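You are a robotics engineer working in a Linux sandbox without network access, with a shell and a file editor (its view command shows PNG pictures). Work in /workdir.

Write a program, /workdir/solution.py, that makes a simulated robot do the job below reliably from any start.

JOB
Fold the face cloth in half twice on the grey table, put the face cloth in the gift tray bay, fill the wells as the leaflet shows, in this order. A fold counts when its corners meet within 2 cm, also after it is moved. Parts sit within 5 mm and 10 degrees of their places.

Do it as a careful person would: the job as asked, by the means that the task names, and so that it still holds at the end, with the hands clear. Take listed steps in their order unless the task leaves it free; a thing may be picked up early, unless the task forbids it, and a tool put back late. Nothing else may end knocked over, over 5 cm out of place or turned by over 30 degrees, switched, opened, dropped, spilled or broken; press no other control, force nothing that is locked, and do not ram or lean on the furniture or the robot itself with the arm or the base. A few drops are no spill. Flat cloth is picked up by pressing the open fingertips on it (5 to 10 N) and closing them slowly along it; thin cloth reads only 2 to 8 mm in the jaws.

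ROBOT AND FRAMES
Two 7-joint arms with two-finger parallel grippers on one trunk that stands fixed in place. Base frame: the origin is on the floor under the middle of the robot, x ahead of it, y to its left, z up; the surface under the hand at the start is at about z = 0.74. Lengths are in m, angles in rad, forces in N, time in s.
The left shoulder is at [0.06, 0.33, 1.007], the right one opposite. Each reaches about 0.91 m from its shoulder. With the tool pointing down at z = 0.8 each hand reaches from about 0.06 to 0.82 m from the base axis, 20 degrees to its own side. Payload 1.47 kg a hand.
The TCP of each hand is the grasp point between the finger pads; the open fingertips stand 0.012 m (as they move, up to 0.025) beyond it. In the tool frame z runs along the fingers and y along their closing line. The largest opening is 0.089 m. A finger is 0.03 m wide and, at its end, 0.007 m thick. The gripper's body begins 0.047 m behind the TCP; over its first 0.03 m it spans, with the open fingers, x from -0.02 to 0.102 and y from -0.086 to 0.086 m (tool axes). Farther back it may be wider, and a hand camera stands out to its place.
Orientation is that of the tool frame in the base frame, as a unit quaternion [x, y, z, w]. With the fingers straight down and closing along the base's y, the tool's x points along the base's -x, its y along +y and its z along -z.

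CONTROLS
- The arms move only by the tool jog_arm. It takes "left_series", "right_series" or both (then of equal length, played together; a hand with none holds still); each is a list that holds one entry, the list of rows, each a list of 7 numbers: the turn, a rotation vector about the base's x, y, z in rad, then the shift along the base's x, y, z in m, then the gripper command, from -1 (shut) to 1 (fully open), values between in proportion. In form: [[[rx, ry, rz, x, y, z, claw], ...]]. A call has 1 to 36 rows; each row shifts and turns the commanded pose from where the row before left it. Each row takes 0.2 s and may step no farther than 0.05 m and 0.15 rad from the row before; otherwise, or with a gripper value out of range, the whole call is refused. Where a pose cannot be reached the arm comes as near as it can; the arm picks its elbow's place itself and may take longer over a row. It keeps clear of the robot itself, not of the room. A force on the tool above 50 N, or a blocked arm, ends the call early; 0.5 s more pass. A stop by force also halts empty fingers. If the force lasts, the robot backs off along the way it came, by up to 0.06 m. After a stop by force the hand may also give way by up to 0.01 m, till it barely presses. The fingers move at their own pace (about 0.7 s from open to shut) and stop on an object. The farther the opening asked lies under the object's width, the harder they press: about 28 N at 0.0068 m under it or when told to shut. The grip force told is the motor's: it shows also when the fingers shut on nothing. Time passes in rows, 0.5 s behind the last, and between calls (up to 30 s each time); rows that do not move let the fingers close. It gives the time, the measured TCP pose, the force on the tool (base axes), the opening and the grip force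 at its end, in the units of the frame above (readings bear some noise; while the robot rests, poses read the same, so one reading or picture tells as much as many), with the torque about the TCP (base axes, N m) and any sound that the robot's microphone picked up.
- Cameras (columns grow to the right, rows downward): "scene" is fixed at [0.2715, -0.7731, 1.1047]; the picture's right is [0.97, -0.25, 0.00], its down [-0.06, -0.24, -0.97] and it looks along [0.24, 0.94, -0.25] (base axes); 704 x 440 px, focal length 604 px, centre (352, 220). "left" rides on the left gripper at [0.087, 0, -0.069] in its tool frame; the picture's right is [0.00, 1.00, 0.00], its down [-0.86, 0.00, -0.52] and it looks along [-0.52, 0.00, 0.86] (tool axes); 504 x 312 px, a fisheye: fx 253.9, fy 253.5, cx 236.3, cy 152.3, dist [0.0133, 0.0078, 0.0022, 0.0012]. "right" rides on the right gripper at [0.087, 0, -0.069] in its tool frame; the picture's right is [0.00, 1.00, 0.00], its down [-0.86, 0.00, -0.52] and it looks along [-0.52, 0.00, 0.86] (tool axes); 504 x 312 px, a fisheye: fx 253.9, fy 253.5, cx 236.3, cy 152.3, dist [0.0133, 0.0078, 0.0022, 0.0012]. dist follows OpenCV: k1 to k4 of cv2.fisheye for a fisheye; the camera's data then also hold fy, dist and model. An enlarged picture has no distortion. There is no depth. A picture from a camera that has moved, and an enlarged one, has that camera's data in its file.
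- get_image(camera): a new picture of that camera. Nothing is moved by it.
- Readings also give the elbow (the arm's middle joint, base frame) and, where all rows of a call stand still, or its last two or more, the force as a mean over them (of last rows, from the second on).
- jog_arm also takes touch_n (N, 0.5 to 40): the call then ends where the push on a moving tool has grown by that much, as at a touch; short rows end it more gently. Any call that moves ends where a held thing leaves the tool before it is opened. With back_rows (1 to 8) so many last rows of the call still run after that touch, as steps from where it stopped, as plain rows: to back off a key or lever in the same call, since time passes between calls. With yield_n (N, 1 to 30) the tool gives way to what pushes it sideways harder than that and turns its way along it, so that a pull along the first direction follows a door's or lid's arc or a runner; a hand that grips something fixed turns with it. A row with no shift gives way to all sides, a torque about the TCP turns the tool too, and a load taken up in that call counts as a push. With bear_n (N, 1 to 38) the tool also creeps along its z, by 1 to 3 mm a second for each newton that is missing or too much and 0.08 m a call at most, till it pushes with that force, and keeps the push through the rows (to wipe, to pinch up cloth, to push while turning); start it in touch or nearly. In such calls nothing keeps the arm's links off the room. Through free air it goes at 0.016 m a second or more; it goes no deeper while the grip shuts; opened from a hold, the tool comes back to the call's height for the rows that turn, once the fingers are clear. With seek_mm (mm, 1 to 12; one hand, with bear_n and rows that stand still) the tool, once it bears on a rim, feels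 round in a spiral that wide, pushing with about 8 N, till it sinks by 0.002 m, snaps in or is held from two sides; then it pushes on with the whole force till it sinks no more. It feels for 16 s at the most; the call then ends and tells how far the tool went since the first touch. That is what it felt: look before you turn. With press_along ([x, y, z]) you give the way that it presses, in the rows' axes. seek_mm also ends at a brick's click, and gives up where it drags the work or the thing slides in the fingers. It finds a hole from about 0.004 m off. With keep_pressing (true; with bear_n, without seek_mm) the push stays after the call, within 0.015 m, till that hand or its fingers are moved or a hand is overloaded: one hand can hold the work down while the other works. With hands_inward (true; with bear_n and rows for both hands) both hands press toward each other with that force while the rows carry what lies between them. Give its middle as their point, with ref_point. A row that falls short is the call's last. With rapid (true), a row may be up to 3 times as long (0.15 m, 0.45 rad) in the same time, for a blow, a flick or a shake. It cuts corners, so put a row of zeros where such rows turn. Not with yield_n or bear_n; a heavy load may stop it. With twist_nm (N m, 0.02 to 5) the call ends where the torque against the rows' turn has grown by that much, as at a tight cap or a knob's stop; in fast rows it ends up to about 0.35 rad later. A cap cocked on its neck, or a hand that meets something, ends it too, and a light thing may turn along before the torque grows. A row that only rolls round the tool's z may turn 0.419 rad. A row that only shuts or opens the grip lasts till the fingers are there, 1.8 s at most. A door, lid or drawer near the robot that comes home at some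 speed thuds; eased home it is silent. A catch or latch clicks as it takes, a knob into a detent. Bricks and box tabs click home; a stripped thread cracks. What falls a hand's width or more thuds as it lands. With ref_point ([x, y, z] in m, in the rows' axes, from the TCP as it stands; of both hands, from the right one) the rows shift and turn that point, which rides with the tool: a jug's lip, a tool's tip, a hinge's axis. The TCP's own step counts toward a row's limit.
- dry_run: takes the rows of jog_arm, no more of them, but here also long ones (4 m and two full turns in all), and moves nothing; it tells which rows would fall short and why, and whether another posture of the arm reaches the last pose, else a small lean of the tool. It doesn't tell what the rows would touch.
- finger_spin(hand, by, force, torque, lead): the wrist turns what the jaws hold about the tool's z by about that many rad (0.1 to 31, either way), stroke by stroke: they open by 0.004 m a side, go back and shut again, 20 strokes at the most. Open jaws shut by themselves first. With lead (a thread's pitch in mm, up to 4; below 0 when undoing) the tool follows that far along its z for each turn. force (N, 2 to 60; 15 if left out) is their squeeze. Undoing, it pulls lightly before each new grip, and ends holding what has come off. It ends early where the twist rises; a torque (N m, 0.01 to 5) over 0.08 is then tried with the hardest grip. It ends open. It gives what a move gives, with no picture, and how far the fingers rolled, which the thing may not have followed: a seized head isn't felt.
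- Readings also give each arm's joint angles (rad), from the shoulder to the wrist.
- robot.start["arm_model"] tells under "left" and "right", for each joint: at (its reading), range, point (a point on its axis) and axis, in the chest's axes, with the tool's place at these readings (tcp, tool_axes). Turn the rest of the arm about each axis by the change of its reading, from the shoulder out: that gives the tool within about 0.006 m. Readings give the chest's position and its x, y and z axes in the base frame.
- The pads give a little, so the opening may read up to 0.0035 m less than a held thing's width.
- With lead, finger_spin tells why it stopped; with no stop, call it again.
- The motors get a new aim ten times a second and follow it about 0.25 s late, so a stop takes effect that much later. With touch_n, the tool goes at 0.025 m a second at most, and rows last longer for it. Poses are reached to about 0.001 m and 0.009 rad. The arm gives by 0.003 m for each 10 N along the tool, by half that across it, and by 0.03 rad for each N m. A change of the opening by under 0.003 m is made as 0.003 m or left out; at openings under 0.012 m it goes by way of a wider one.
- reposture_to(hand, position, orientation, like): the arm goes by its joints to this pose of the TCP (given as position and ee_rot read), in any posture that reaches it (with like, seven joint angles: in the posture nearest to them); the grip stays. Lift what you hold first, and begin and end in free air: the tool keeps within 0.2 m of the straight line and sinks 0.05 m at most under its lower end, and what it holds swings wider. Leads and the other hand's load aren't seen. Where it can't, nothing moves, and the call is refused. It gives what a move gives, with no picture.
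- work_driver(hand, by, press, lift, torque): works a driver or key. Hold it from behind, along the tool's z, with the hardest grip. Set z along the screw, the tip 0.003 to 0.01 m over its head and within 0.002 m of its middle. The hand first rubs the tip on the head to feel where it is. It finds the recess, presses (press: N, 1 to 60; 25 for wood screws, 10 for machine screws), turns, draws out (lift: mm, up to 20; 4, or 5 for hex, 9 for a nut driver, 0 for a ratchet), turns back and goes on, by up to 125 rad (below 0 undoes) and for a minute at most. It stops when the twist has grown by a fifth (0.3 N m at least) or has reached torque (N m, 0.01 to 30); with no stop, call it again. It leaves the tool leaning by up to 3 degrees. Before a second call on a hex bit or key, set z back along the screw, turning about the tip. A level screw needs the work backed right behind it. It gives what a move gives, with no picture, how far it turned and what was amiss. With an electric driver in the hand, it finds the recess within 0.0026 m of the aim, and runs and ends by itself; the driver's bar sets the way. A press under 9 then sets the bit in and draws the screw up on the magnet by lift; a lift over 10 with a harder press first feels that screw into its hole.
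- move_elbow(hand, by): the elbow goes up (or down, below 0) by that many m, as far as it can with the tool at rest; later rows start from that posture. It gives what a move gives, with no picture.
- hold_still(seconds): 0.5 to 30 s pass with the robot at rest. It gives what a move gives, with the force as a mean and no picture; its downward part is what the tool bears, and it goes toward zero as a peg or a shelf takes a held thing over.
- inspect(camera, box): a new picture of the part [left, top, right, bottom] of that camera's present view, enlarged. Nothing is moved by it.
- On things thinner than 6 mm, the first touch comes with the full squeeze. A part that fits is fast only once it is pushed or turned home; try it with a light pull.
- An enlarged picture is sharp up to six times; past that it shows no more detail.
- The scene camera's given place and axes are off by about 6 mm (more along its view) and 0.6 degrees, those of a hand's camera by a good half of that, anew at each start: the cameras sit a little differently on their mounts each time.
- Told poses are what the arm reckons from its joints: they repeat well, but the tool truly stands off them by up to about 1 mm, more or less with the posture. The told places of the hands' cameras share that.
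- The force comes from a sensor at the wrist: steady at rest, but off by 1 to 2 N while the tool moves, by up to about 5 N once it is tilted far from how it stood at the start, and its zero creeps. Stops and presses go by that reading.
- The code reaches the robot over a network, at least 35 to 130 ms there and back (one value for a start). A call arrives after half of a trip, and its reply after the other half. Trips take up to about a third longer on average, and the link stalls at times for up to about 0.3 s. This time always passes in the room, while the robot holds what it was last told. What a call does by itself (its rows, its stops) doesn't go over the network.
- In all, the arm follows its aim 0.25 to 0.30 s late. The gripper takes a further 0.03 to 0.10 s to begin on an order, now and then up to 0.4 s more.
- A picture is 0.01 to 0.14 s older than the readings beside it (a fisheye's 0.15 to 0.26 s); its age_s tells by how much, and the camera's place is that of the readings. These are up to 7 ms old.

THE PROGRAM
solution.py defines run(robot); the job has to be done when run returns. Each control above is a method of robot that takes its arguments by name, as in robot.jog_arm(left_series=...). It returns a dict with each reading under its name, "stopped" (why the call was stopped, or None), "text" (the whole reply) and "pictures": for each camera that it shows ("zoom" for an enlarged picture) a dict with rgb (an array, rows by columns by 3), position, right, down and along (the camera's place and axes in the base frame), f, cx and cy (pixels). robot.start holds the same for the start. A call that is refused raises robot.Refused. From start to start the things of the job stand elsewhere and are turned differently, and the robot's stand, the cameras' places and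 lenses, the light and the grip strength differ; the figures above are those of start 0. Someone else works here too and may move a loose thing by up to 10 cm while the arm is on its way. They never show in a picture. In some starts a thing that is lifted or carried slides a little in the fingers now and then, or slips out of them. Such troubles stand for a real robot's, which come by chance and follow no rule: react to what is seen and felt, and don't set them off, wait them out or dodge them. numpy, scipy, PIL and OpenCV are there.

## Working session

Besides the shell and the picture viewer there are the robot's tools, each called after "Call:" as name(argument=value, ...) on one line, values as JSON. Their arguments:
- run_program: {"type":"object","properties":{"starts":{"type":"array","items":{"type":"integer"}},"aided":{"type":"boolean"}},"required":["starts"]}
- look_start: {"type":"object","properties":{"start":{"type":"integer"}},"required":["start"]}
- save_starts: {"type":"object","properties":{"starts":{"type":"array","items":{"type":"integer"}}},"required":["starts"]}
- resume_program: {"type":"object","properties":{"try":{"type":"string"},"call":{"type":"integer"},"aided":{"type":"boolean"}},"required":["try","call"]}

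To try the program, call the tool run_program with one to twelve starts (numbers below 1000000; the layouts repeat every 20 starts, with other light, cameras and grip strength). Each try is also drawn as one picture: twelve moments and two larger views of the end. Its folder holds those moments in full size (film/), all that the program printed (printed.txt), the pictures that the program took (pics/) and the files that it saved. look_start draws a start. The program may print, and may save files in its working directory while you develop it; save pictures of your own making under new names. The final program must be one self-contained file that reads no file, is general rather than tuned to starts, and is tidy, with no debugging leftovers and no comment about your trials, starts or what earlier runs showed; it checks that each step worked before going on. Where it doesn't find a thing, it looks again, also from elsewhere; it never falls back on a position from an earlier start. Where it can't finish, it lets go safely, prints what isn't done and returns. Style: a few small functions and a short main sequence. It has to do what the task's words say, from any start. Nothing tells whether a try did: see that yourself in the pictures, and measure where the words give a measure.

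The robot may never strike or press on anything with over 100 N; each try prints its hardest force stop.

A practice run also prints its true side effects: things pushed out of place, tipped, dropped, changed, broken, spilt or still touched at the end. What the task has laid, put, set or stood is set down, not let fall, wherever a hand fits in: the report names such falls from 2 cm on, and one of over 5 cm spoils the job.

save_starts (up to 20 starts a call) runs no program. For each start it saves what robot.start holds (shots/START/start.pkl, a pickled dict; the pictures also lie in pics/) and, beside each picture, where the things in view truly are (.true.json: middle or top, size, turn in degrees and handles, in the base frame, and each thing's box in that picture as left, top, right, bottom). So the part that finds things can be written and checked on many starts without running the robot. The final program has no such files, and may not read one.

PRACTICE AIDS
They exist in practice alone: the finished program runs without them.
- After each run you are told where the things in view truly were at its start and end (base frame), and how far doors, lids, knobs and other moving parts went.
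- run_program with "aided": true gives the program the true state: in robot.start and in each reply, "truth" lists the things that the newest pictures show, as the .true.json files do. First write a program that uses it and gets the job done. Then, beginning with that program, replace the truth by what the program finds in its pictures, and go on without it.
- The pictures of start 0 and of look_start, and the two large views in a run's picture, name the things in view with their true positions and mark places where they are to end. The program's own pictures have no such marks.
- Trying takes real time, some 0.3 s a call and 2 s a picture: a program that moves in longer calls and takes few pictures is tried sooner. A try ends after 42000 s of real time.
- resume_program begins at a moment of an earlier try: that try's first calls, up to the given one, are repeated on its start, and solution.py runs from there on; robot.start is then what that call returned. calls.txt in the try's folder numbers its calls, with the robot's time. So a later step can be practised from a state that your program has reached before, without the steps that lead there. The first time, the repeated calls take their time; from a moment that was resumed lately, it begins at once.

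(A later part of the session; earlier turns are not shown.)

Call:
run_program(starts=[6,9,106,141,147,152,155,156,158,144,150,145], aided=true)

```text
start 6: the program ran to its end; ended at 522 s after 358 calls; force stops 0; side effects: none; picture: runs/024_start6/film.png
truly, at the start (base frame, m): face cloth middle [0.66, 0.334, 0.76], its own corners [[0.676, 0.407, 0.743], [0.604, 0.344, 0.743], [0.636, 0.193, 0.743], [0.762, 0.394, 0.744]], 36% lying open; grey table top [0.809, 0.311, 0.74], turned -90.0 degrees; gift tray bay top [0.726, 0.091, 0.744], turned -90.0 degrees; yellow guest soap middle [0.476, 0.134, 0.752], turned 97.0 degrees; orange guest soap middle [0.54, 0.046, 0.752], turned -81.0 degrees; red guest soap middle [0.571, 0.127, 0.752], turned -24.0 degrees; purple guest soap middle [0.586, -0.137, 0.752], turned -163.0 degrees; blue guest soap middle [0.459, -0.03, 0.752], turned 6.0 degrees; green guest soap middle [0.557, -0.02, 0.752], turned -103.0 degrees; bath oil vial middle [0.53, -0.085, 0.774], turned 2.0 degrees; bath oil vial middle [0.457, -0.141, 0.774], turned 156.0 degrees; lip balm stick middle [0.555, 0.197, 0.772], turned 36.0 degrees; lip balm stick middle [0.511, -0.165, 0.772], turned -50.0 degrees; lip balm stick middle [0.462, 0.083, 0.772], turned -50.0 degrees; gift tray middle [0.726, 0.013, 0.752], turned -90.0 degrees
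truly, at the end (base frame, m): face cloth middle [0.66, 0.334, 0.76], its own corners [[0.676, 0.407, 0.743], [0.604, 0.344, 0.743], [0.636, 0.193, 0.743], [0.762, 0.394, 0.744]], 36% lying open; grey table top [0.809, 0.311, 0.74], turned -90.0 degrees; gift tray bay top [0.728, 0.092, 0.744], turned -90.0 degrees; yellow guest soap middle [0.787, -0.029, 0.756], turned 96.0 degrees; orange guest soap middle [0.728, -0.029, 0.756], turned -82.0 degrees; red guest soap middle [0.669, -0.03, 0.756], turned -24.0 degrees; purple guest soap middle [0.788, -0.084, 0.756], turned -133.0 degrees; blue guest soap middle [0.729, -0.085, 0.756], turned 56.0 degrees; green guest soap middle [0.668, -0.085, 0.756], turned -136.0 degrees; bath oil vial middle [0.803, -0.133, 0.778], turned 33.0 degrees; bath oil vial middle [0.762, -0.133, 0.778], turned 154.0 degrees; lip balm stick middle [0.653, -0.134, 0.776], turned -6.0 degrees; lip balm stick middle [0.726, -0.134, 0.776], turned -28.0 degrees; lip balm stick middle [0.69, -0.135, 0.776], turned -100.0 degrees; gift tray middle [0.728, 0.015, 0.752], turned -90.0 degrees; yellow soap strip middle [0.707, -0.241, 0.747], turned 5.0 degrees

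start 9: the program ran to its end; ended at 803 s after 620 calls; force stops 0; side effects: none; picture: runs/024_start9/film.png
truly, at the start (base frame, m): face cloth middle [0.56, 0.284, 0.76], its own corners [[0.576, 0.357, 0.743], [0.504, 0.294, 0.743], [0.536, 0.143, 0.743], [0.662, 0.344, 0.744]], 36% lying open; grey table top [0.709, 0.261, 0.74], turned -90.0 degrees; gift tray bay top [0.626, 0.041, 0.744], turned -90.0 degrees; yellow guest soap middle [0.485, 0.047, 0.752], turned 71.0 degrees; orange guest soap middle [0.379, -0.011, 0.752], turned -50.0 degrees; red guest soap middle [0.346, 0.123, 0.752], turned 153.0 degrees; purple guest soap middle [0.48, -0.149, 0.752], turned -2.0 degrees; blue guest soap middle [0.412, -0.16, 0.752], turned 104.0 degrees; green guest soap middle [0.423, -0.085, 0.752], turned -86.0 degrees; bath oil vial middle [0.419, 0.132, 0.774], turned 90.0 degrees; bath oil vial middle [0.351, -0.117, 0.774], turned -85.0 degrees; lip balm stick middle [0.486, 0.152, 0.772], turned -148.0 degrees; lip balm stick middle [0.472, 0.104, 0.772], turned -137.0 degrees; lip balm stick middle [0.478, -0.075, 0.772], turned 31.0 degrees; gift tray middle [0.626, -0.037, 0.752], turned -90.0 degrees; yellow soap strip middle [0.599, -0.286, 0.747], turned -1.0 degrees
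truly, at the end (base frame, m): face cloth middle [0.552, 0.37, 0.76], its own corners [[0.582, 0.434, 0.743], [0.495, 0.39, 0.743], [0.509, 0.312, 0.75], [0.681, 0.379, 0.745]], 31% lying open; grey table top [0.709, 0.261, 0.74], turned -90.0 degrees; gift tray bay top [0.563, 0.185, 0.744], turned -109.0 degrees; yellow guest soap middle [0.407, 0.146, 0.752], turned 107.0 degrees; orange guest soap middle [0.371, 0.226, 0.752], turned -101.0 degrees; red guest soap middle [0.372, 0.092, 0.752], turned 163.0 degrees; purple guest soap middle [0.426, 0.212, 0.752], turned 37.0 degrees; blue guest soap middle [0.412, -0.16, 0.752], turned 104.0 degrees; green guest soap middle [0.372, 0.037, 0.752], turned -116.0 degrees; bath oil vial middle [0.423, 0.266, 0.774], turned 71.0 degrees; bath oil vial middle [0.369, 0.295, 0.774], turned -57.0 degrees; lip balm stick middle [0.372, -0.114, 0.772], turned -152.0 degrees; lip balm stick middle [0.472, 0.074, 0.761], turned -110.0 degrees; lip balm stick middle [0.388, 0.174, 0.772], turned -49.0 degrees; gift tray middle [0.537, 0.112, 0.752], turned -109.0 degrees

start 106: the program ran to its end; ended at 464 s after 301 calls; force stops 0; side effects: none; picture: runs/024_start106/film.png
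truly, at the start (base frame, m): face cloth middle [0.66, 0.334, 0.76], its own corners [[0.676, 0.407, 0.743], [0.604, 0.344, 0.743], [0.636, 0.193, 0.743], [0.762, 0.394, 0.744]], 36% lying open; grey table top [0.809, 0.311, 0.74], turned -90.0 degrees; gift tray bay top [0.726, 0.091, 0.744], turned -90.0 degrees; yellow guest soap middle [0.476, 0.134, 0.752], turned 97.0 degrees; orange guest soap middle [0.54, 0.046, 0.752], turned -81.0 degrees; red guest soap middle [0.571, 0.127, 0.752], turned -24.0 degrees; purple guest soap middle [0.586, -0.137, 0.752], turned -163.0 degrees; blue guest soap middle [0.459, -0.03, 0.752], turned 6.0 degrees; green guest soap middle [0.557, -0.02, 0.752], turned -103.0 degrees; bath oil vial middle [0.53, -0.085, 0.774], turned 2.0 degrees; bath oil vial middle [0.457, -0.141, 0.774], turned 156.0 degrees; lip balm stick middle [0.555, 0.197, 0.772], turned 36.0 degrees; lip balm stick middle [0.511, -0.165, 0.772], turned -50.0 degrees; lip balm stick middle [0.462, 0.083, 0.772], turned -50.0 degrees
truly, at the end (base frame, m): face cloth middle [0.66, 0.334, 0.76], its own corners [[0.676, 0.407, 0.743], [0.604, 0.344, 0.743], [0.636, 0.193, 0.743], [0.762, 0.394, 0.744]], 36% lying open; grey table top [0.809, 0.311, 0.74], turned -90.0 degrees; gift tray bay top [0.726, 0.092, 0.744], turned -90.0 degrees; yellow guest soap middle [0.786, -0.03, 0.756], turned 87.0 degrees; orange guest soap middle [0.725, -0.03, 0.756], turned -62.0 degrees; red guest soap middle [0.665, -0.03, 0.756], turned -24.0 degrees; purple guest soap middle [0.787, -0.085, 0.756], turned -150.0 degrees; blue guest soap middle [0.726, -0.085, 0.756], turned -15.0 degrees; green guest soap middle [0.666, -0.086, 0.756], turned -133.0 degrees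; bath oil vial middle [0.801, -0.134, 0.778], turned -57.0 degrees; bath oil vial middle [0.759, -0.134, 0.778], turned 155.0 degrees; lip balm stick middle [0.686, -0.134, 0.776], turned -5.0 degrees; lip balm stick middle [0.723, -0.135, 0.776], turned 11.0 degrees; lip balm stick middle [0.65, -0.134, 0.776], turned -110.0 degrees; gift tray middle [0.726, 0.014, 0.752], turned -90.0 degrees; yellow soap strip middle [0.703, -0.237, 0.747], turned -1.0 degrees

start 141: the program ran to its end; ended at 804 s after 588 calls; force stops 0; side effects: none; picture: runs/024_start141/film.png
truly, at the start (base frame, m): face cloth middle [0.66, 0.234, 0.76], its own corners [[0.676, 0.307, 0.743], [0.604, 0.244, 0.743], [0.636, 0.093, 0.743], [0.762, 0.294, 0.744]], 36% lying open; grey table top [0.809, 0.211, 0.74], turned -90.0 degrees; gift tray bay top [0.726, -0.009, 0.744], turned -90.0 degrees; yellow guest soap middle [0.579, 0.034, 0.752], turned 156.0 degrees; orange guest soap middle [0.525, -0.276, 0.752], turned 79.0 degrees; red guest soap middle [0.568, 0.101, 0.752], turned -31.0 degrees; purple guest soap middle [0.497, 0.105, 0.752], turned -23.0 degrees; blue guest soap middle [0.516, -0.14, 0.752], turned 87.0 degrees; green guest soap middle [0.54, -0.044, 0.752], turned -143.0 degrees; bath oil vial middle [0.569, -0.222, 0.774], turned 165.0 degrees; bath oil vial middle [0.47, -0.245, 0.774], turned 148.0 degrees; lip balm stick middle [0.568, -0.128, 0.772], turned 81.0 degrees; lip balm stick middle [0.463, -0.183, 0.772], turned -126.0 degrees; lip balm stick middle [0.463, -0.071, 0.772], turned 82.0 degrees
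truly, at the end (base frame, m): face cloth middle [0.66, 0.234, 0.76], its own corners [[0.676, 0.307, 0.743], [0.604, 0.244, 0.743], [0.637, 0.098, 0.743], [0.762, 0.294, 0.744]], 35% lying open; grey table top [0.809, 0.211, 0.74], turned -90.0 degrees; gift tray bay top [0.73, -0.002, 0.744], turned -90.0 degrees; yellow guest soap middle [0.79, -0.125, 0.756], turned 155.0 degrees; orange guest soap middle [0.731, -0.124, 0.756], turned 0.0 degrees; red guest soap middle [0.669, -0.126, 0.756], turned 10.0 degrees; purple guest soap middle [0.791, -0.179, 0.756], turned -23.0 degrees; blue guest soap middle [0.731, -0.179, 0.756], turned 117.0 degrees; green guest soap middle [0.67, -0.18, 0.756], turned -144.0 degrees; bath oil vial middle [0.727, -0.267, 0.752], turned -90.0 degrees; bath oil vial middle [0.568, -0.217, 0.753], turned -97.0 degrees; lip balm stick middle [0.577, -0.173, 0.772], turned 27.0 degrees; lip balm stick middle [0.474, -0.235, 0.772], turned -126.0 degrees; lip balm stick middle [0.578, -0.125, 0.772], turned 81.0 degrees; gift tray middle [0.73, -0.079, 0.752], turned -90.0 degrees; yellow soap strip middle [0.703, -0.337, 0.747], turned 1.0 degrees

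start 147: the program ran to its end; ended at 804 s after 599 calls; force stops 0; side effects: none; picture: runs/024_start147/film.png
truly, at the start (base frame, m): face cloth middle [0.56, 0.284, 0.76], its own corners [[0.576, 0.357, 0.743], [0.504, 0.294, 0.743], [0.536, 0.142, 0.743], [0.662, 0.344, 0.744]], 36% lying open; grey table top [0.709, 0.261, 0.74], turned -90.0 degrees; gift tray bay top [0.626, 0.04, 0.744], turned -90.0 degrees; yellow guest soap middle [0.475, 0.143, 0.752], turned -92.0 degrees; orange guest soap middle [0.374, -0.003, 0.752], turned -148.0 degrees; red guest soap middle [0.407, 0.144, 0.752], turned 48.0 degrees; purple guest soap middle [0.473, -0.158, 0.752], turned 107.0 degrees; blue guest soap middle [0.41, -0.125, 0.752], turned 88.0 degrees; green guest soap middle [0.479, 0.007, 0.752], turned 90.0 degrees; bath oil vial middle [0.424, 0.071, 0.774], turned -85.0 degrees; bath oil vial middle [0.365, -0.183, 0.774], turned 40.0 degrees; lip balm stick middle [0.459, -0.042, 0.772], turned 154.0 degrees; lip balm stick middle [0.43, 0.016, 0.772], turned -109.0 degrees; lip balm stick middle [0.4, -0.076, 0.772], turned 54.0 degrees; gift tray middle [0.626, -0.037, 0.752], turned -90.0 degrees; yellow soap strip middle [0.599, -0.286, 0.747], turned -1.0 degrees
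truly, at the end (base frame, m): face cloth middle [0.569, 0.354, 0.761], its own corners [[0.558, 0.398, 0.743], [0.499, 0.313, 0.744], [0.585, 0.346, 0.751], [0.659, 0.445, 0.744]], 26% lying open; grey table top [0.709, 0.261, 0.74], turned -90.0 degrees; gift tray bay top [0.64, 0.217, 0.744], turned -112.0 degrees; yellow guest soap middle [0.475, 0.143, 0.752], turned -92.0 degrees; orange guest soap middle [0.425, 0.238, 0.752], turned -152.0 degrees; red guest soap middle [0.407, 0.144, 0.752], turned 48.0 degrees; purple guest soap middle [0.473, -0.158, 0.752], turned 107.0 degrees; blue guest soap middle [0.41, -0.125, 0.752], turned 88.0 degrees; green guest soap middle [0.371, 0.276, 0.752], turned 130.0 degrees; bath oil vial middle [0.377, 0.201, 0.774], turned -80.0 degrees; bath oil vial middle [0.424, -0.199, 0.774], turned 40.0 degrees; lip balm stick middle [0.37, -0.176, 0.772], turned 83.0 degrees; lip balm stick middle [0.444, 0.069, 0.749], turned 0.0 degrees; lip balm stick middle [0.426, -0.063, 0.772], turned 116.0 degrees; gift tray middle [0.611, 0.145, 0.752], turned -112.0 degrees; gift leaflet middle [0.908, 0.053, 0.873], turned -95.0 degrees

start 152: the program ran to its end; ended at 447 s after 300 calls; force stops 0; side effects: none; picture: runs/024_start152/film.png
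truly, at the start (base frame, m): face cloth middle [0.56, 0.234, 0.76], its own corners [[0.576, 0.307, 0.743], [0.504, 0.244, 0.743], [0.536, 0.093, 0.743], [0.662, 0.294, 0.744]], 36% lying open; grey table top [0.709, 0.211, 0.74], turned -90.0 degrees; gift tray bay top [0.626, -0.009, 0.744], turned -90.0 degrees; yellow guest soap middle [0.473, 0.093, 0.752], turned 48.0 degrees; orange guest soap middle [0.435, -0.038, 0.752], turned 85.0 degrees; red guest soap middle [0.399, 0.079, 0.752], turned 90.0 degrees; purple guest soap middle [0.446, 0.02, 0.752], turned 174.0 degrees; blue guest soap middle [0.392, -0.149, 0.752], turned -87.0 degrees; green guest soap middle [0.478, -0.152, 0.752], turned 115.0 degrees; bath oil vial middle [0.363, -0.008, 0.774], turned 147.0 degrees; bath oil vial middle [0.445, -0.232, 0.774], turned -108.0 degrees; lip balm stick middle [0.351, 0.077, 0.772], turned -33.0 degrees; lip balm stick middle [0.378, -0.235, 0.772], turned -155.0 degrees; lip balm stick middle [0.362, -0.101, 0.772], turned 166.0 degrees; gift tray middle [0.626, -0.087, 0.752], turned -90.0 degrees; yellow soap strip middle [0.599, -0.336, 0.747], turned -1.0 degrees
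truly, at the end (base frame, m): face cloth middle [0.56, 0.234, 0.76], its own corners [[0.576, 0.307, 0.743], [0.504, 0.244, 0.743], [0.536, 0.093, 0.743], [0.662, 0.294, 0.744]], 36% lying open; grey table top [0.709, 0.211, 0.74], turned -90.0 degrees; gift tray bay top [0.628, -0.009, 0.744], turned -90.0 degrees; yellow guest soap middle [0.689, -0.132, 0.756], turned 48.0 degrees; orange guest soap middle [0.63, -0.131, 0.756], turned 5.0 degrees; red guest soap middle [0.568, -0.133, 0.756], turned 91.0 degrees; purple guest soap middle [0.689, -0.186, 0.756], turned 174.0 degrees; blue guest soap middle [0.63, -0.187, 0.756], turned -46.0 degrees; green guest soap middle [0.57, -0.187, 0.756], turned 74.0 degrees; bath oil vial middle [0.663, -0.235, 0.778], turned 147.0 degrees; bath oil vial middle [0.705, -0.235, 0.778], turned -108.0 degrees; lip balm stick middle [0.626, -0.237, 0.776], turned -33.0 degrees; lip balm stick middle [0.591, -0.236, 0.776], turned -165.0 degrees; lip balm stick middle [0.555, -0.236, 0.776], turned -173.0 degrees; gift tray middle [0.629, -0.087, 0.752], turned -90.0 degrees; yellow soap strip middle [0.586, -0.356, 0.747], turned -13.0 degrees

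start 155: the program ran to its end; ended at 521 s after 361 calls; force stops 0; side effects: none; picture: runs/024_start155/film.png
truly, at the start (base frame, m): face cloth middle [0.56, 0.284, 0.76], its own corners [[0.576, 0.357, 0.743], [0.504, 0.294, 0.743], [0.536, 0.143, 0.743], [0.662, 0.344, 0.744]], 36% lying open; grey table top [0.709, 0.261, 0.74], turned -90.0 degrees; gift tray bay top [0.626, 0.041, 0.744], turned -90.0 degrees; yellow guest soap middle [0.436, 0.114, 0.752], turned -92.0 degrees; orange guest soap middle [0.381, 0.009, 0.752], turned 97.0 degrees; red guest soap middle [0.373, 0.128, 0.752], turned -113.0 degrees; purple guest soap middle [0.439, -0.138, 0.752], turned -89.0 degrees; blue guest soap middle [0.476, -0.201, 0.752], turned -173.0 degrees; green guest soap middle [0.418, -0.078, 0.752], turned 107.0 degrees; bath oil vial middle [0.416, 0.06, 0.774], turned -106.0 degrees; bath oil vial middle [0.368, -0.139, 0.774], turned -1.0 degrees; lip balm stick middle [0.487, 0.057, 0.772], turned 60.0 degrees; lip balm stick middle [0.363, -0.044, 0.772], turned 47.0 degrees; lip balm stick middle [0.455, 0.016, 0.772], turned 103.0 degrees; yellow soap strip middle [0.599, -0.286, 0.747], turned -1.0 degrees; purple soap strip middle [0.599, -0.33, 0.747], turned 0.0 degrees
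truly, at the end (base frame, m): face cloth middle [0.56, 0.284, 0.76], its own corners [[0.576, 0.357, 0.743], [0.504, 0.294, 0.743], [0.536, 0.143, 0.743], [0.662, 0.344, 0.744]], 36% lying open; grey table top [0.709, 0.261, 0.74], turned -90.0 degrees; gift tray bay top [0.626, 0.041, 0.744], turned -90.0 degrees; yellow guest soap middle [0.686, -0.081, 0.756], turned -92.0 degrees; orange guest soap middle [0.626, -0.081, 0.756], turned 98.0 degrees; red guest soap middle [0.565, -0.081, 0.756], turned -114.0 degrees; purple guest soap middle [0.687, -0.137, 0.756], turned -99.0 degrees; blue guest soap middle [0.627, -0.136, 0.756], turned -172.0 degrees; green guest soap middle [0.567, -0.136, 0.756], turned 37.0 degrees; bath oil vial middle [0.66, -0.185, 0.778], turned 171.0 degrees; bath oil vial middle [0.7, -0.186, 0.778], turned 29.0 degrees; lip balm stick middle [0.551, -0.185, 0.776], turned -143.0 degrees; lip balm stick middle [0.587, -0.186, 0.776], turned 47.0 degrees; lip balm stick middle [0.624, -0.185, 0.776], turned 122.0 degrees; gift tray middle [0.626, -0.037, 0.752], turned -90.0 degrees; yellow soap strip middle [0.599, -0.287, 0.747], turned 0.0 degrees

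start 156: the program ran to its end; ended at 436 s after 302 calls; force stops 0; side effects: none; picture: runs/024_start156/film.png
truly, at the start (base frame, m): face cloth middle [0.51, 0.334, 0.76], its own corners [[0.526, 0.407, 0.743], [0.454, 0.344, 0.743], [0.486, 0.193, 0.743], [0.612, 0.394, 0.744]], 36% lying open; grey table top [0.659, 0.311, 0.74], turned -90.0 degrees; gift tray bay top [0.576, 0.091, 0.744], turned -90.0 degrees; yellow guest soap middle [0.423, 0.162, 0.752], turned -26.0 degrees; orange guest soap middle [0.419, 0.073, 0.752], turned 154.0 degrees; red guest soap middle [0.346, 0.123, 0.752], turned 100.0 degrees; purple guest soap middle [0.43, -0.136, 0.752], turned 94.0 degrees; blue guest soap middle [0.327, -0.055, 0.752], turned -40.0 degrees; green guest soap middle [0.329, -0.128, 0.752], turned -83.0 degrees; bath oil vial middle [0.3, 0.176, 0.774], turned -123.0 degrees; bath oil vial middle [0.441, -0.059, 0.774], turned -50.0 degrees; lip balm stick middle [0.385, -0.019, 0.772], turned 168.0 degrees; lip balm stick middle [0.363, 0.037, 0.772], turned -24.0 degrees; lip balm stick middle [0.313, 0.002, 0.772], turned -119.0 degrees; yellow soap strip middle [0.549, -0.236, 0.747], turned -1.0 degrees; purple soap strip middle [0.549, -0.28, 0.747], turned 0.0 degrees
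truly, at the end (base frame, m): face cloth middle [0.51, 0.334, 0.76], its own corners [[0.526, 0.407, 0.743], [0.454, 0.344, 0.743], [0.486, 0.193, 0.743], [0.612, 0.394, 0.744]], 36% lying open; grey table top [0.659, 0.311, 0.74], turned -90.0 degrees; gift tray bay top [0.576, 0.09, 0.744], turned -90.0 degrees; yellow guest soap middle [0.637, -0.032, 0.756], turned -26.0 degrees; orange guest soap middle [0.577, -0.032, 0.756], turned 115.0 degrees; red guest soap middle [0.517, -0.032, 0.756], turned 99.0 degrees; purple guest soap middle [0.636, -0.087, 0.756], turned 124.0 degrees; blue guest soap middle [0.578, -0.088, 0.756], turned -41.0 degrees; green guest soap middle [0.518, -0.087, 0.756], turned -82.0 degrees; bath oil vial middle [0.61, -0.135, 0.778], turned -125.0 degrees; bath oil vial middle [0.652, -0.137, 0.778], turned -160.0 degrees; lip balm stick middle [0.574, -0.137, 0.776], turned 157.0 degrees; lip balm stick middle [0.538, -0.137, 0.776], turned 5.0 degrees; lip balm stick middle [0.502, -0.137, 0.776], turned -148.0 degrees; gift tray middle [0.577, 0.013, 0.752], turned -90.0 degrees; yellow soap strip middle [0.549, -0.236, 0.747], turned -1.0 degrees

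start 158: the program ran to its end; ended at 450 s after 301 calls; force stops 0; side effects: none; picture: runs/024_start158/film.png
truly, at the start (base frame, m): face cloth middle [0.56, 0.334, 0.76], its own corners [[0.576, 0.407, 0.743], [0.504, 0.344, 0.743], [0.536, 0.193, 0.743], [0.662, 0.394, 0.744]], 36% lying open; grey table top [0.709, 0.311, 0.74], turned -90.0 degrees; gift tray bay top [0.626, 0.091, 0.744], turned -90.0 degrees; yellow guest soap middle [0.472, 0.128, 0.752], turned -129.0 degrees; orange guest soap middle [0.379, 0.057, 0.752], turned -59.0 degrees; red guest soap middle [0.378, 0.182, 0.752], turned 89.0 degrees; purple guest soap middle [0.451, -0.14, 0.752], turned -117.0 degrees; blue guest soap middle [0.434, -0.07, 0.752], turned -180.0 degrees; green guest soap middle [0.447, -0.007, 0.752], turned -47.0 degrees; bath oil vial middle [0.405, 0.122, 0.774], turned -147.0 degrees; bath oil vial middle [0.375, -0.002, 0.774], turned 105.0 degrees; lip balm stick middle [0.359, -0.089, 0.772], turned -5.0 degrees; lip balm stick middle [0.468, 0.18, 0.772], turned 84.0 degrees; lip balm stick middle [0.381, -0.044, 0.772], turned 85.0 degrees; yellow soap strip middle [0.599, -0.236, 0.747], turned -1.0 degrees; gift tray middle [0.626, 0.013, 0.752], turned -90.0 degrees
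truly, at the end (base frame, m): face cloth middle [0.56, 0.334, 0.76], its own corners [[0.576, 0.407, 0.743], [0.504, 0.344, 0.743], [0.535, 0.194, 0.743], [0.662, 0.394, 0.744]], 36% lying open; grey table top [0.709, 0.311, 0.74], turned -90.0 degrees; gift tray bay top [0.625, 0.095, 0.744], turned -90.0 degrees; yellow guest soap middle [0.686, -0.028, 0.756], turned -99.0 degrees; orange guest soap middle [0.626, -0.027, 0.756], turned -68.0 degrees; red guest soap middle [0.565, -0.028, 0.756], turned 99.0 degrees; purple guest soap middle [0.685, -0.081, 0.756], turned -117.0 degrees; blue guest soap middle [0.626, -0.082, 0.756], turned -178.0 degrees; green guest soap middle [0.566, -0.083, 0.756], turned -85.0 degrees; bath oil vial middle [0.659, -0.131, 0.778], turned -138.0 degrees; bath oil vial middle [0.701, -0.13, 0.778], turned 165.0 degrees; lip balm stick middle [0.624, -0.131, 0.776], turned -76.0 degrees; lip balm stick middle [0.549, -0.132, 0.776], turned 85.0 degrees; lip balm stick middle [0.586, -0.131, 0.776], turned 55.0 degrees; gift tray middle [0.626, 0.017, 0.752], turned -90.0 degrees; yellow soap strip middle [0.599, -0.236, 0.747], turned -1.0 degrees

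start 144: the program ran to its end; ended at 534 s after 368 calls; force stops 0; side effects: none; picture: runs/024_start144/film.png
truly, at the start (base frame, m): face cloth middle [0.51, 0.184, 0.76], its own corners [[0.526, 0.257, 0.743], [0.454, 0.194, 0.743], [0.486, 0.043, 0.743], [0.612, 0.244, 0.744]], 36% lying open; grey table top [0.659, 0.161, 0.74], turned -90.0 degrees; gift tray bay top [0.576, -0.059, 0.744], turned -90.0 degrees; yellow guest soap middle [0.304, 0.12, 0.752], turned 173.0 degrees; orange guest soap middle [0.34, -0.091, 0.752], turned 80.0 degrees; red guest soap middle [0.394, -0.003, 0.752], turned 126.0 degrees; purple guest soap middle [0.425, -0.269, 0.752], turned 109.0 degrees; blue guest soap middle [0.35, -0.251, 0.752], turned -59.0 degrees; green guest soap middle [0.406, -0.13, 0.752], turned -99.0 degrees; bath oil vial middle [0.4, -0.071, 0.774], turned -99.0 degrees; bath oil vial middle [0.326, -0.311, 0.774], turned 28.0 degrees; lip balm stick middle [0.397, -0.183, 0.772], turned 25.0 degrees; lip balm stick middle [0.355, -0.148, 0.772], turned -122.0 degrees; lip balm stick middle [0.45, -0.201, 0.772], turned -94.0 degrees; gift tray middle [0.576, -0.137, 0.752], turned -90.0 degrees; yellow soap strip middle [0.549, -0.386, 0.747], turned -1.0 degrees
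truly, at the end (base frame, m): face cloth middle [0.51, 0.184, 0.76], its own corners [[0.526, 0.257, 0.743], [0.454, 0.194, 0.743], [0.486, 0.043, 0.743], [0.612, 0.244, 0.744]], 36% lying open; grey table top [0.659, 0.161, 0.74], turned -90.0 degrees; gift tray bay top [0.576, -0.059, 0.744], turned -90.0 degrees; yellow guest soap middle [0.637, -0.182, 0.756], turned 173.0 degrees; orange guest soap middle [0.575, -0.181, 0.756], turned 120.0 degrees; red guest soap middle [0.517, -0.183, 0.756], turned 135.0 degrees; purple guest soap middle [0.636, -0.237, 0.756], turned 80.0 degrees; blue guest soap middle [0.576, -0.237, 0.756], turned -68.0 degrees; green guest soap middle [0.515, -0.236, 0.756], turned -117.0 degrees; bath oil vial middle [0.65, -0.286, 0.778], turned -135.0 degrees; bath oil vial middle [0.609, -0.285, 0.778], turned 48.0 degrees; lip balm stick middle [0.537, -0.286, 0.776], turned 5.0 degrees; lip balm stick middle [0.5, -0.286, 0.776], turned 148.0 degrees; lip balm stick middle [0.572, -0.286, 0.776], turned -94.0 degrees; gift tray middle [0.576, -0.137, 0.752], turned -90.0 degrees; yellow soap strip middle [0.549, -0.386, 0.747], turned -1.0 degrees

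start 150: the program ran to its end; ended at 461 s after 298 calls; force stops 0; side effects: none; picture: runs/024_start150/film.png
truly, at the start (base frame, m): face cloth middle [0.51, 0.234, 0.76], its own corners [[0.526, 0.307, 0.743], [0.454, 0.244, 0.743], [0.486, 0.093, 0.743], [0.612, 0.294, 0.744]], 36% lying open; grey table top [0.659, 0.211, 0.74], turned -90.0 degrees; gift tray bay top [0.576, -0.009, 0.744], turned -90.0 degrees; yellow guest soap middle [0.422, 0.025, 0.752], turned 76.0 degrees; orange guest soap middle [0.343, 0.006, 0.752], turned -145.0 degrees; red guest soap middle [0.357, 0.084, 0.752], turned 97.0 degrees; purple guest soap middle [0.422, -0.217, 0.752], turned -167.0 degrees; blue guest soap middle [0.359, -0.186, 0.752], turned 91.0 degrees; green guest soap middle [0.365, -0.107, 0.752], turned 85.0 degrees; bath oil vial middle [0.442, 0.105, 0.774], turned 73.0 degrees; bath oil vial middle [0.405, -0.052, 0.774], turned -52.0 degrees; lip balm stick middle [0.307, 0.151, 0.772], turned 24.0 degrees; lip balm stick middle [0.305, -0.262, 0.772], turned 177.0 degrees; lip balm stick middle [0.303, -0.137, 0.772], turned -89.0 degrees; yellow soap strip middle [0.549, -0.336, 0.747], turned -1.0 degrees; gift tray middle [0.576, -0.087, 0.752], turned -90.0 degrees
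truly, at the end (base frame, m): face cloth middle [0.51, 0.234, 0.76], its own corners [[0.526, 0.307, 0.743], [0.454, 0.244, 0.743], [0.486, 0.093, 0.743], [0.612, 0.294, 0.744]], 36% lying open; grey table top [0.659, 0.211, 0.74], turned -90.0 degrees; gift tray bay top [0.576, -0.009, 0.744], turned -90.0 degrees; yellow guest soap middle [0.637, -0.13, 0.756], turned 66.0 degrees; orange guest soap middle [0.576, -0.131, 0.756], turned -94.0 degrees; red guest soap middle [0.517, -0.131, 0.756], turned 98.0 degrees; purple guest soap middle [0.637, -0.186, 0.756], turned 164.0 degrees; blue guest soap middle [0.578, -0.185, 0.756], turned 72.0 degrees; green guest soap middle [0.518, -0.187, 0.756], turned 85.0 degrees; bath oil vial middle [0.61, -0.235, 0.778], turned 43.0 degrees; bath oil vial middle [0.652, -0.234, 0.778], turned -12.0 degrees; lip balm stick middle [0.574, -0.235, 0.776], turned 25.0 degrees; lip balm stick middle [0.501, -0.235, 0.776], turned 175.0 degrees; lip balm stick middle [0.537, -0.236, 0.776], turned -92.0 degrees; gift tray middle [0.577, -0.086, 0.752], turned -90.0 degrees; yellow soap strip middle [0.549, -0.336, 0.747], turned -1.0 degrees

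start 145: the program ran to its end; ended at 802 s after 622 calls; force stops 0; side effects: none; picture: runs/024_start145/film.png
truly, at the start (base frame, m): face cloth middle [0.66, 0.334, 0.76], its own corners [[0.676, 0.407, 0.743], [0.604, 0.344, 0.743], [0.636, 0.192, 0.743], [0.762, 0.394, 0.744]], 36% lying open; grey table top [0.809, 0.311, 0.74], turned -90.0 degrees; gift tray bay top [0.726, 0.09, 0.744], turned -90.0 degrees; yellow guest soap middle [0.449, 0.199, 0.752], turned -61.0 degrees; orange guest soap middle [0.483, 0.058, 0.752], turned 109.0 degrees; red guest soap middle [0.527, 0.186, 0.752], turned 51.0 degrees; purple guest soap middle [0.5, -0.134, 0.752], turned 105.0 degrees; blue guest soap middle [0.58, 0.029, 0.752], turned -26.0 degrees; green guest soap middle [0.569, -0.048, 0.752], turned -19.0 degrees; bath oil vial middle [0.53, 0.118, 0.774], turned -94.0 degrees; bath oil vial middle [0.505, -0.079, 0.774], turned -17.0 degrees; lip balm stick middle [0.487, 0.116, 0.772], turned -113.0 degrees; lip balm stick middle [0.557, -0.124, 0.772], turned 95.0 degrees; lip balm stick middle [0.505, -0.008, 0.772], turned 20.0 degrees
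truly, at the end (base frame, m): face cloth middle [0.66, 0.334, 0.76], its own corners [[0.677, 0.407, 0.743], [0.604, 0.344, 0.743], [0.636, 0.192, 0.743], [0.762, 0.394, 0.744]], 36% lying open; grey table top [0.809, 0.311, 0.74], turned -90.0 degrees; gift tray bay top [0.732, 0.084, 0.744], turned -89.0 degrees; yellow guest soap middle [0.524, -0.117, 0.752], turned -47.0 degrees; orange guest soap middle [0.579, 0.025, 0.752], turned 120.0 degrees; red guest soap middle [0.584, -0.04, 0.752], turned -25.0 degrees; purple guest soap middle [0.518, 0.053, 0.752], turned 115.0 degrees; blue guest soap middle [0.734, -0.094, 0.756], turned -65.0 degrees; green guest soap middle [0.674, -0.094, 0.756], turned -18.0 degrees; bath oil vial middle [0.578, 0.096, 0.774], turned -104.0 degrees; bath oil vial middle [0.769, -0.143, 0.778], turned 144.0 degrees; lip balm stick middle [0.521, 0.112, 0.772], turned -114.0 degrees; lip balm stick middle [0.733, -0.144, 0.776], turned 97.0 degrees; lip balm stick middle [0.518, -0.005, 0.772], turned 101.0 degrees; gift tray middle [0.733, 0.006, 0.752], turned -89.0 degrees; yellow soap strip middle [0.701, -0.237, 0.747], turned 1.0 degrees
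```

```bash
cd /workdir/runs; for s in 6 106 152 155 156 158 144 150; do echo "== $s"; grep -v '   mv\|   pic\|fill .* True\|set_down .* True\|leaflet' 024_start$s/log.txt | cut -c1-150 | sed 's/^[0-9]*-//; s/right hand out of reach, approached as far as the arm can//' | head -16; done
```

```text
== 6
   part balm [3 1 0] tilt 0
169 t=270 fill orange False
185 t=288 settled orange at [566 124  12] tilt 0 head 0 | true tilt 0 yaw -83 err [-1  0  0]
185 t=288 tidy_up filled 1 missing []
   part green [ 2  0 -5] tilt 1
242 t=366 fill blue False
256 t=381 tidy_up filled 4 missing []
   part balm [ 1  1 -3] tilt 0
   !! 337 : row 5 (row 5: joint 1 at its end (1 is at the shoulder); short by 0.022 m and 0.0
REPOSTURE 337 right
END t=522 red 1/0/0 ora 0/0/0 yel 1/0/0 gre 1/0/0 blu 1/0/0 pur 0/0/0 via 1/0/0 via 0/0/0 bal 2/0/0 bal 2/0/0 bal 1/0/0
== 106
   part purple [2 1 1] tilt 3
   !! 280 : row 5 (row 5: joint 1 at its end (1 is at the shoulder); short by 0.022 m and 0.0
REPOSTURE 280 right
END t=464 red 0/0/0 ora 1/0/0 yel 0/0/0 gre 1/0/0 blu 0/0/0 pur 1/0/0 via 1/0/0 via 1/0/0 bal 1/0/0 bal 0/0/0 bal 0/0/0
== 152
   part orange [3 0 0] tilt 1
END t=447 red 2/0/0 ora 1/0/0 yel 1/0/0 gre 1/0/0 blu 1/0/0 pur 0/0/0 via 2/0/0 via 0/0/0 bal 2/0/0 bal 2/0/0 bal 2/0/0
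== 155
   !! 150 : row 4 (row 4: joint 1 at its end (1 is at the shoulder); short by 0.015 m and 0.0
   !! 153 : row 2 (row 2: joint 1 at its end (1 is at the shoulder); short by 0.03 m and 0.0 
   !! 155 : row 1 (row 1: joint 1 at its end (1 is at the shoulder); short by 0.004 m and 0.0
   !! 156 : row 4 (row 4: joint 1 at its end (1 is at the shoulder); short by 0.023 m and 0.0
   !! 184 : row 3 (row 3: joint 1 at its end (1 is at the shoulder); short by 0.018 m and 0.0
285 t=425 fill balm False
305 t=447 sight_stray 0.76 balm at [491  31  11] tilt 89 head 117 | true tilt 90 yaw 27 err [0 0 2]
307 t=450 settled balm at [491  31   9] tilt 90 head -62 | true tilt 90 yaw 27 err [0 0 0]
312 t=459 grip [ 0.02   -0.      0.0172] w17.7 [-63.  -0.]
   part balm [  0   0 -32] tilt 90
316 t=470 move_aside [ 0.4431 -0.1789] TURN
322 t=474 sight_stray 0.72 balm at [ 441 -179   11] tilt 90 head -89 | true tilt 90 yaw -179 err [0 0 2]
324 t=477 settled balm at [ 441 -179    9] tilt 90 head 90 | true tilt 90 yaw -179 err [0 0 0]
328 t=484 grip [ 0.0089 -0.      0.0208] w17.9 [ 91. -30.]
   part balm [  0  -1 -32] tilt 0
332 t=491 tip_over facing 90
== 156
   !! 28 : row 10 (row 10: the arm would meet the robot's body; short by 0.054 m and 0.017 ra
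REPOSTURE 28 right
END t=436 red 1/0/0 ora 1/0/0 yel 1/0/0 gre 1/0/0 blu 2/0/0 pur 1/0/0 via 2/0/0 via 1/0/0 bal 2/0/0 bal 2/0/0 bal 2/0/0
== 158
END t=450 red 1/0/0 ora 0/0/0 yel 1/0/0 gre 1/0/0 blu 0/0/0 pur 1/0/0 via 1/0/0 via 1/0/0 bal 2/0/0 bal 0/0/0 bal 1/0/0
== 144
LOST 108 h68 after 2.8 of 18 rows at [-158 -342   34] w0.0 stopped in row 11 (right hand): the held thing left the tool; the comm
   part vial [ 42 -26 -20] tilt 0
111 t=179 set_down vial False 
131 t=197 sight_stray 1.00 vial at [ 547 -213   34] tilt 0 head 0 | true tilt 0 yaw -102 err [  4  -6 -14]
131 t=197 settled None
135 t=204 grip [-0.     -0.      0.0256] w24.9 [30.  0.]
   part vial [ -1   0 -20] tilt 0
139 t=212 move_aside [ 0.4275 -0.0682] free
145 t=217 sight_stray 1.00 vial at [426 -67  34] tilt 0 head 0 | true tilt 0 yaw -135 err [0 1 0]
147 t=219 settled vial at [426 -67  34] tilt 0 head 0 | true tilt 0 yaw -135 err [0 1 0]
147 t=219 tidy_up filled 0 missing []
   !! 212 : row 6 (row 6: joint 1 at its end (1 is at the shoulder); short by 0.022 m and 0.0
REPOSTURE 212 right
   part green [ 2 -2 -5] tilt 3
242 t=362 fill green False
256 t=378 tidy_up filled 3 missing []
== 150
   part vial [ 3 -1  0] tilt 0
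   part balm [ 1 -1 -3] tilt 0
   part blue [ 3 -1  2] tilt 0
END t=461 red 1/0/0 ora 1/0/0 yel 0/0/0 gre 2/0/0 blu 1/0/0 pur 1/0/0 via 1/0/0 via 1/0/0 bal 1/0/0 bal 1/0/0 bal 0/0/0
```

```bash
cd /workdir/runs; for s in 9 147; do echo "== $s"; grep -v '   mv\|   pic\|fill .* True\|leaflet' 024_start$s/log.txt | cut -c1-150 | sed 's/^[0-9]*-//; s/right hand out of reach, approached as far as the arm can//' | head -42; done
```

```text
== 9
39 t=60 set_down vial True [ 0.4783 -0.0192]
51 t=81 set_down vial True [0.4183 0.0408]
63 t=99 set_down balm True [ 0.4823 -0.0752]
75 t=120 set_down balm True [0.4423 0.0968]
87 t=139 set_down balm True [ 0.3703 -0.1152]
99 t=159 set_down vial True [ 0.4783 -0.0192]
111 t=180 set_down vial True [0.4183 0.0408]
123 t=198 set_down balm True [ 0.4823 -0.0752]
REPOSTURE 133 right
   part balm [ 16   5 -21] tilt 20
140 t=225 set_down balm True [0.4423 0.0968]
152 t=242 set_down balm True [ 0.3703 -0.1152]
154 t=244 fill red False
172 t=263 settled yellow at [404  87  12] tilt 0 head 0 | true tilt 0 yaw 147 err [-1  1  0]
178 t=268 sight_stray 0.00 None
184 t=277 sight_stray 0.00 None
190 t=282 sight_stray 0.00 None
196 t=288 sight_stray 0.00 None
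202 t=293 sight_stray 0.00 None
208 t=300 sight_stray 0.00 None
214 t=305 sight_stray 0.76 green at [423 -84  13] tilt 0 head -129 | true tilt 0 yaw -86 err [0 1 1]
216 t=308 settled green at [423 -84  12] tilt 0 head 0 | true tilt 0 yaw -86 err [0 1 0]
222 t=314 sight_stray 0.00 None
228 t=322 sight_stray 0.00 None
234 t=328 sight_stray 0.00 None
240 t=334 sight_stray 0.00 None
246 t=339 sight_stray 0.00 None
252 t=346 sight_stray 0.71 purple at [ 480 -149   13] tilt 0 head 80 | true tilt 0 yaw -2 err [0 0 1]
258 t=352 sight_stray 0.71 purple at [ 481 -148   13] tilt 0 head -118 | true tilt 0 yaw -2 err [1 1 1]
260 t=354 settled purple at [ 481 -148   12] tilt 0 head 0 | true tilt 0 yaw -2 err [1 1 0]
266 t=359 sight_stray 1.00 balm at [389 -33  32] tilt 0 head 0 | true tilt 0 yaw 30 err [0 0 0]
272 t=363 sight_stray 1.00 balm at [389 -32  32] tilt 0 head 0 | true tilt 0 yaw 30 err [0 1 0]
274 t=365 settled balm at [389 -32  32] tilt 0 head 0 | true tilt 0 yaw 30 err [0 1 0]
280 t=370 sight_stray 0.81 balm at [465  71  26] tilt 87 head 29 | true tilt 90 yaw -60 err [ 1 -1  3]
280 t=370 settled None
   part balm [ 3 -1  0] tilt 0
290 t=387 set_down balm True [0.3863 0.1739]
300 t=402 set_down orange True [0.3703 0.2259]
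310 t=420 set_down vial True [0.4223 0.2659]
320 t=437 set_down vial True [0.3703 0.2939]
330 t=454 set_down yellow True [0.4063 0.1459]
336 t=460 sight_stray 0.84 balm at [466  70  25] tilt 90 head 29 | true tilt 90 yaw -60 err [ 1 -1  2]
== 147
39 t=61 set_down vial True [ 0.4226 -0.1996]
   part vial [-3  0  0] tilt 1
51 t=81 set_down vial True [ 0.4786 -0.0916]
63 t=101 set_down balm True [ 0.3706 -0.1756]
   part balm [ -2   0 -22] tilt 3
   part balm [10  0 -9] tilt 53
75 t=121 set_down balm True [0.4786 0.0724]
87 t=139 set_down balm True [ 0.4266 -0.0636]
99 t=159 set_down vial True [ 0.4226 -0.1996]
111 t=177 set_down vial True [ 0.4786 -0.0916]
123 t=197 set_down balm True [ 0.3706 -0.1756]
143 t=218 settled green at [425  38  12] tilt 0 head 0 | true tilt 0 yaw 149 err [-1  0  0]
149 t=224 sight_stray 0.00 None
155 t=231 sight_stray 0.00 None
161 t=236 sight_stray 0.00 None
167 t=243 sight_stray 0.62 purple at [ 472 -158   14] tilt 5 head 175 | true tilt 0 yaw 107 err [-1  0  2]
173 t=248 sight_stray 0.70 purple at [ 471 -158   14] tilt 5 head 139 | true tilt 0 yaw 107 err [-2  0  2]
175 t=250 settled purple at [ 471 -158   12] tilt 0 head 0 | true tilt 0 yaw 107 err [-2  0  0]
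181 t=255 sight_stray 1.00 vial at [575  85  34] tilt 0 head 0 | true tilt 0 yaw -80 err [ 95 176   0]
187 t=262 sight_stray 1.00 vial at [628  71  34] tilt 0 head 0 | true tilt 0 yaw -80 err [148 162   0]
187 t=262 settled None
191 t=269 grip None w0.0 [10.  1.]
192 t=271 move_aside [0.6276 0.0714] free
198 t=276 sight_stray 1.00 vial at [518  57  50] tilt 0 head 0 | true tilt 0 yaw -80 err [ 38 148  16]
204 t=281 sight_stray 1.00 vial at [622 -21  34] tilt 0 head 0 | true tilt 0 yaw -80 err [142  70   0]
204 t=281 settled None
208 t=288 grip None w0.0 [40. -0.]
209 t=289 move_aside [ 0.6216 -0.0206] free
215 t=294 sight_stray 1.00 vial at [660  48  50] tilt 0 head 0 | true tilt 0 yaw -80 err [180 139  16]
221 t=299 sight_stray 1.00 vial at [559 108  34] tilt 0 head 0 | true tilt 0 yaw -80 err [ 79 199   0]
221 t=299 settled None
225 t=305 grip None w0.0 [30.  0.]
226 t=307 move_aside [0.5586 0.1084] free
232 t=313 sight_stray 1.00 vial at [625  73  34] tilt 0 head 0 | true tilt 0 yaw -80 err [145 164   0]
238 t=319 sight_stray 1.00 vial at [531  99  50] tilt 0 head 0 | true tilt 0 yaw -80 err [ 51 190  16]
238 t=319 settled None
242 t=325 grip None w0.0 [30.  0.]
243 t=327 move_aside [0.5306 0.0994] free
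249 t=332 sight_stray 1.00 vial at [607  68  50] tilt 0 head 0 | true tilt 0 yaw -80 err [127 159  16]
255 t=338 sight_stray 1.00 vial at [631  69  34] tilt 0 head 0 | true tilt 0 yaw -80 err [151 160   0]
255 t=338 settled None
259 t=344 grip None w0.0 [40.  1.]
```

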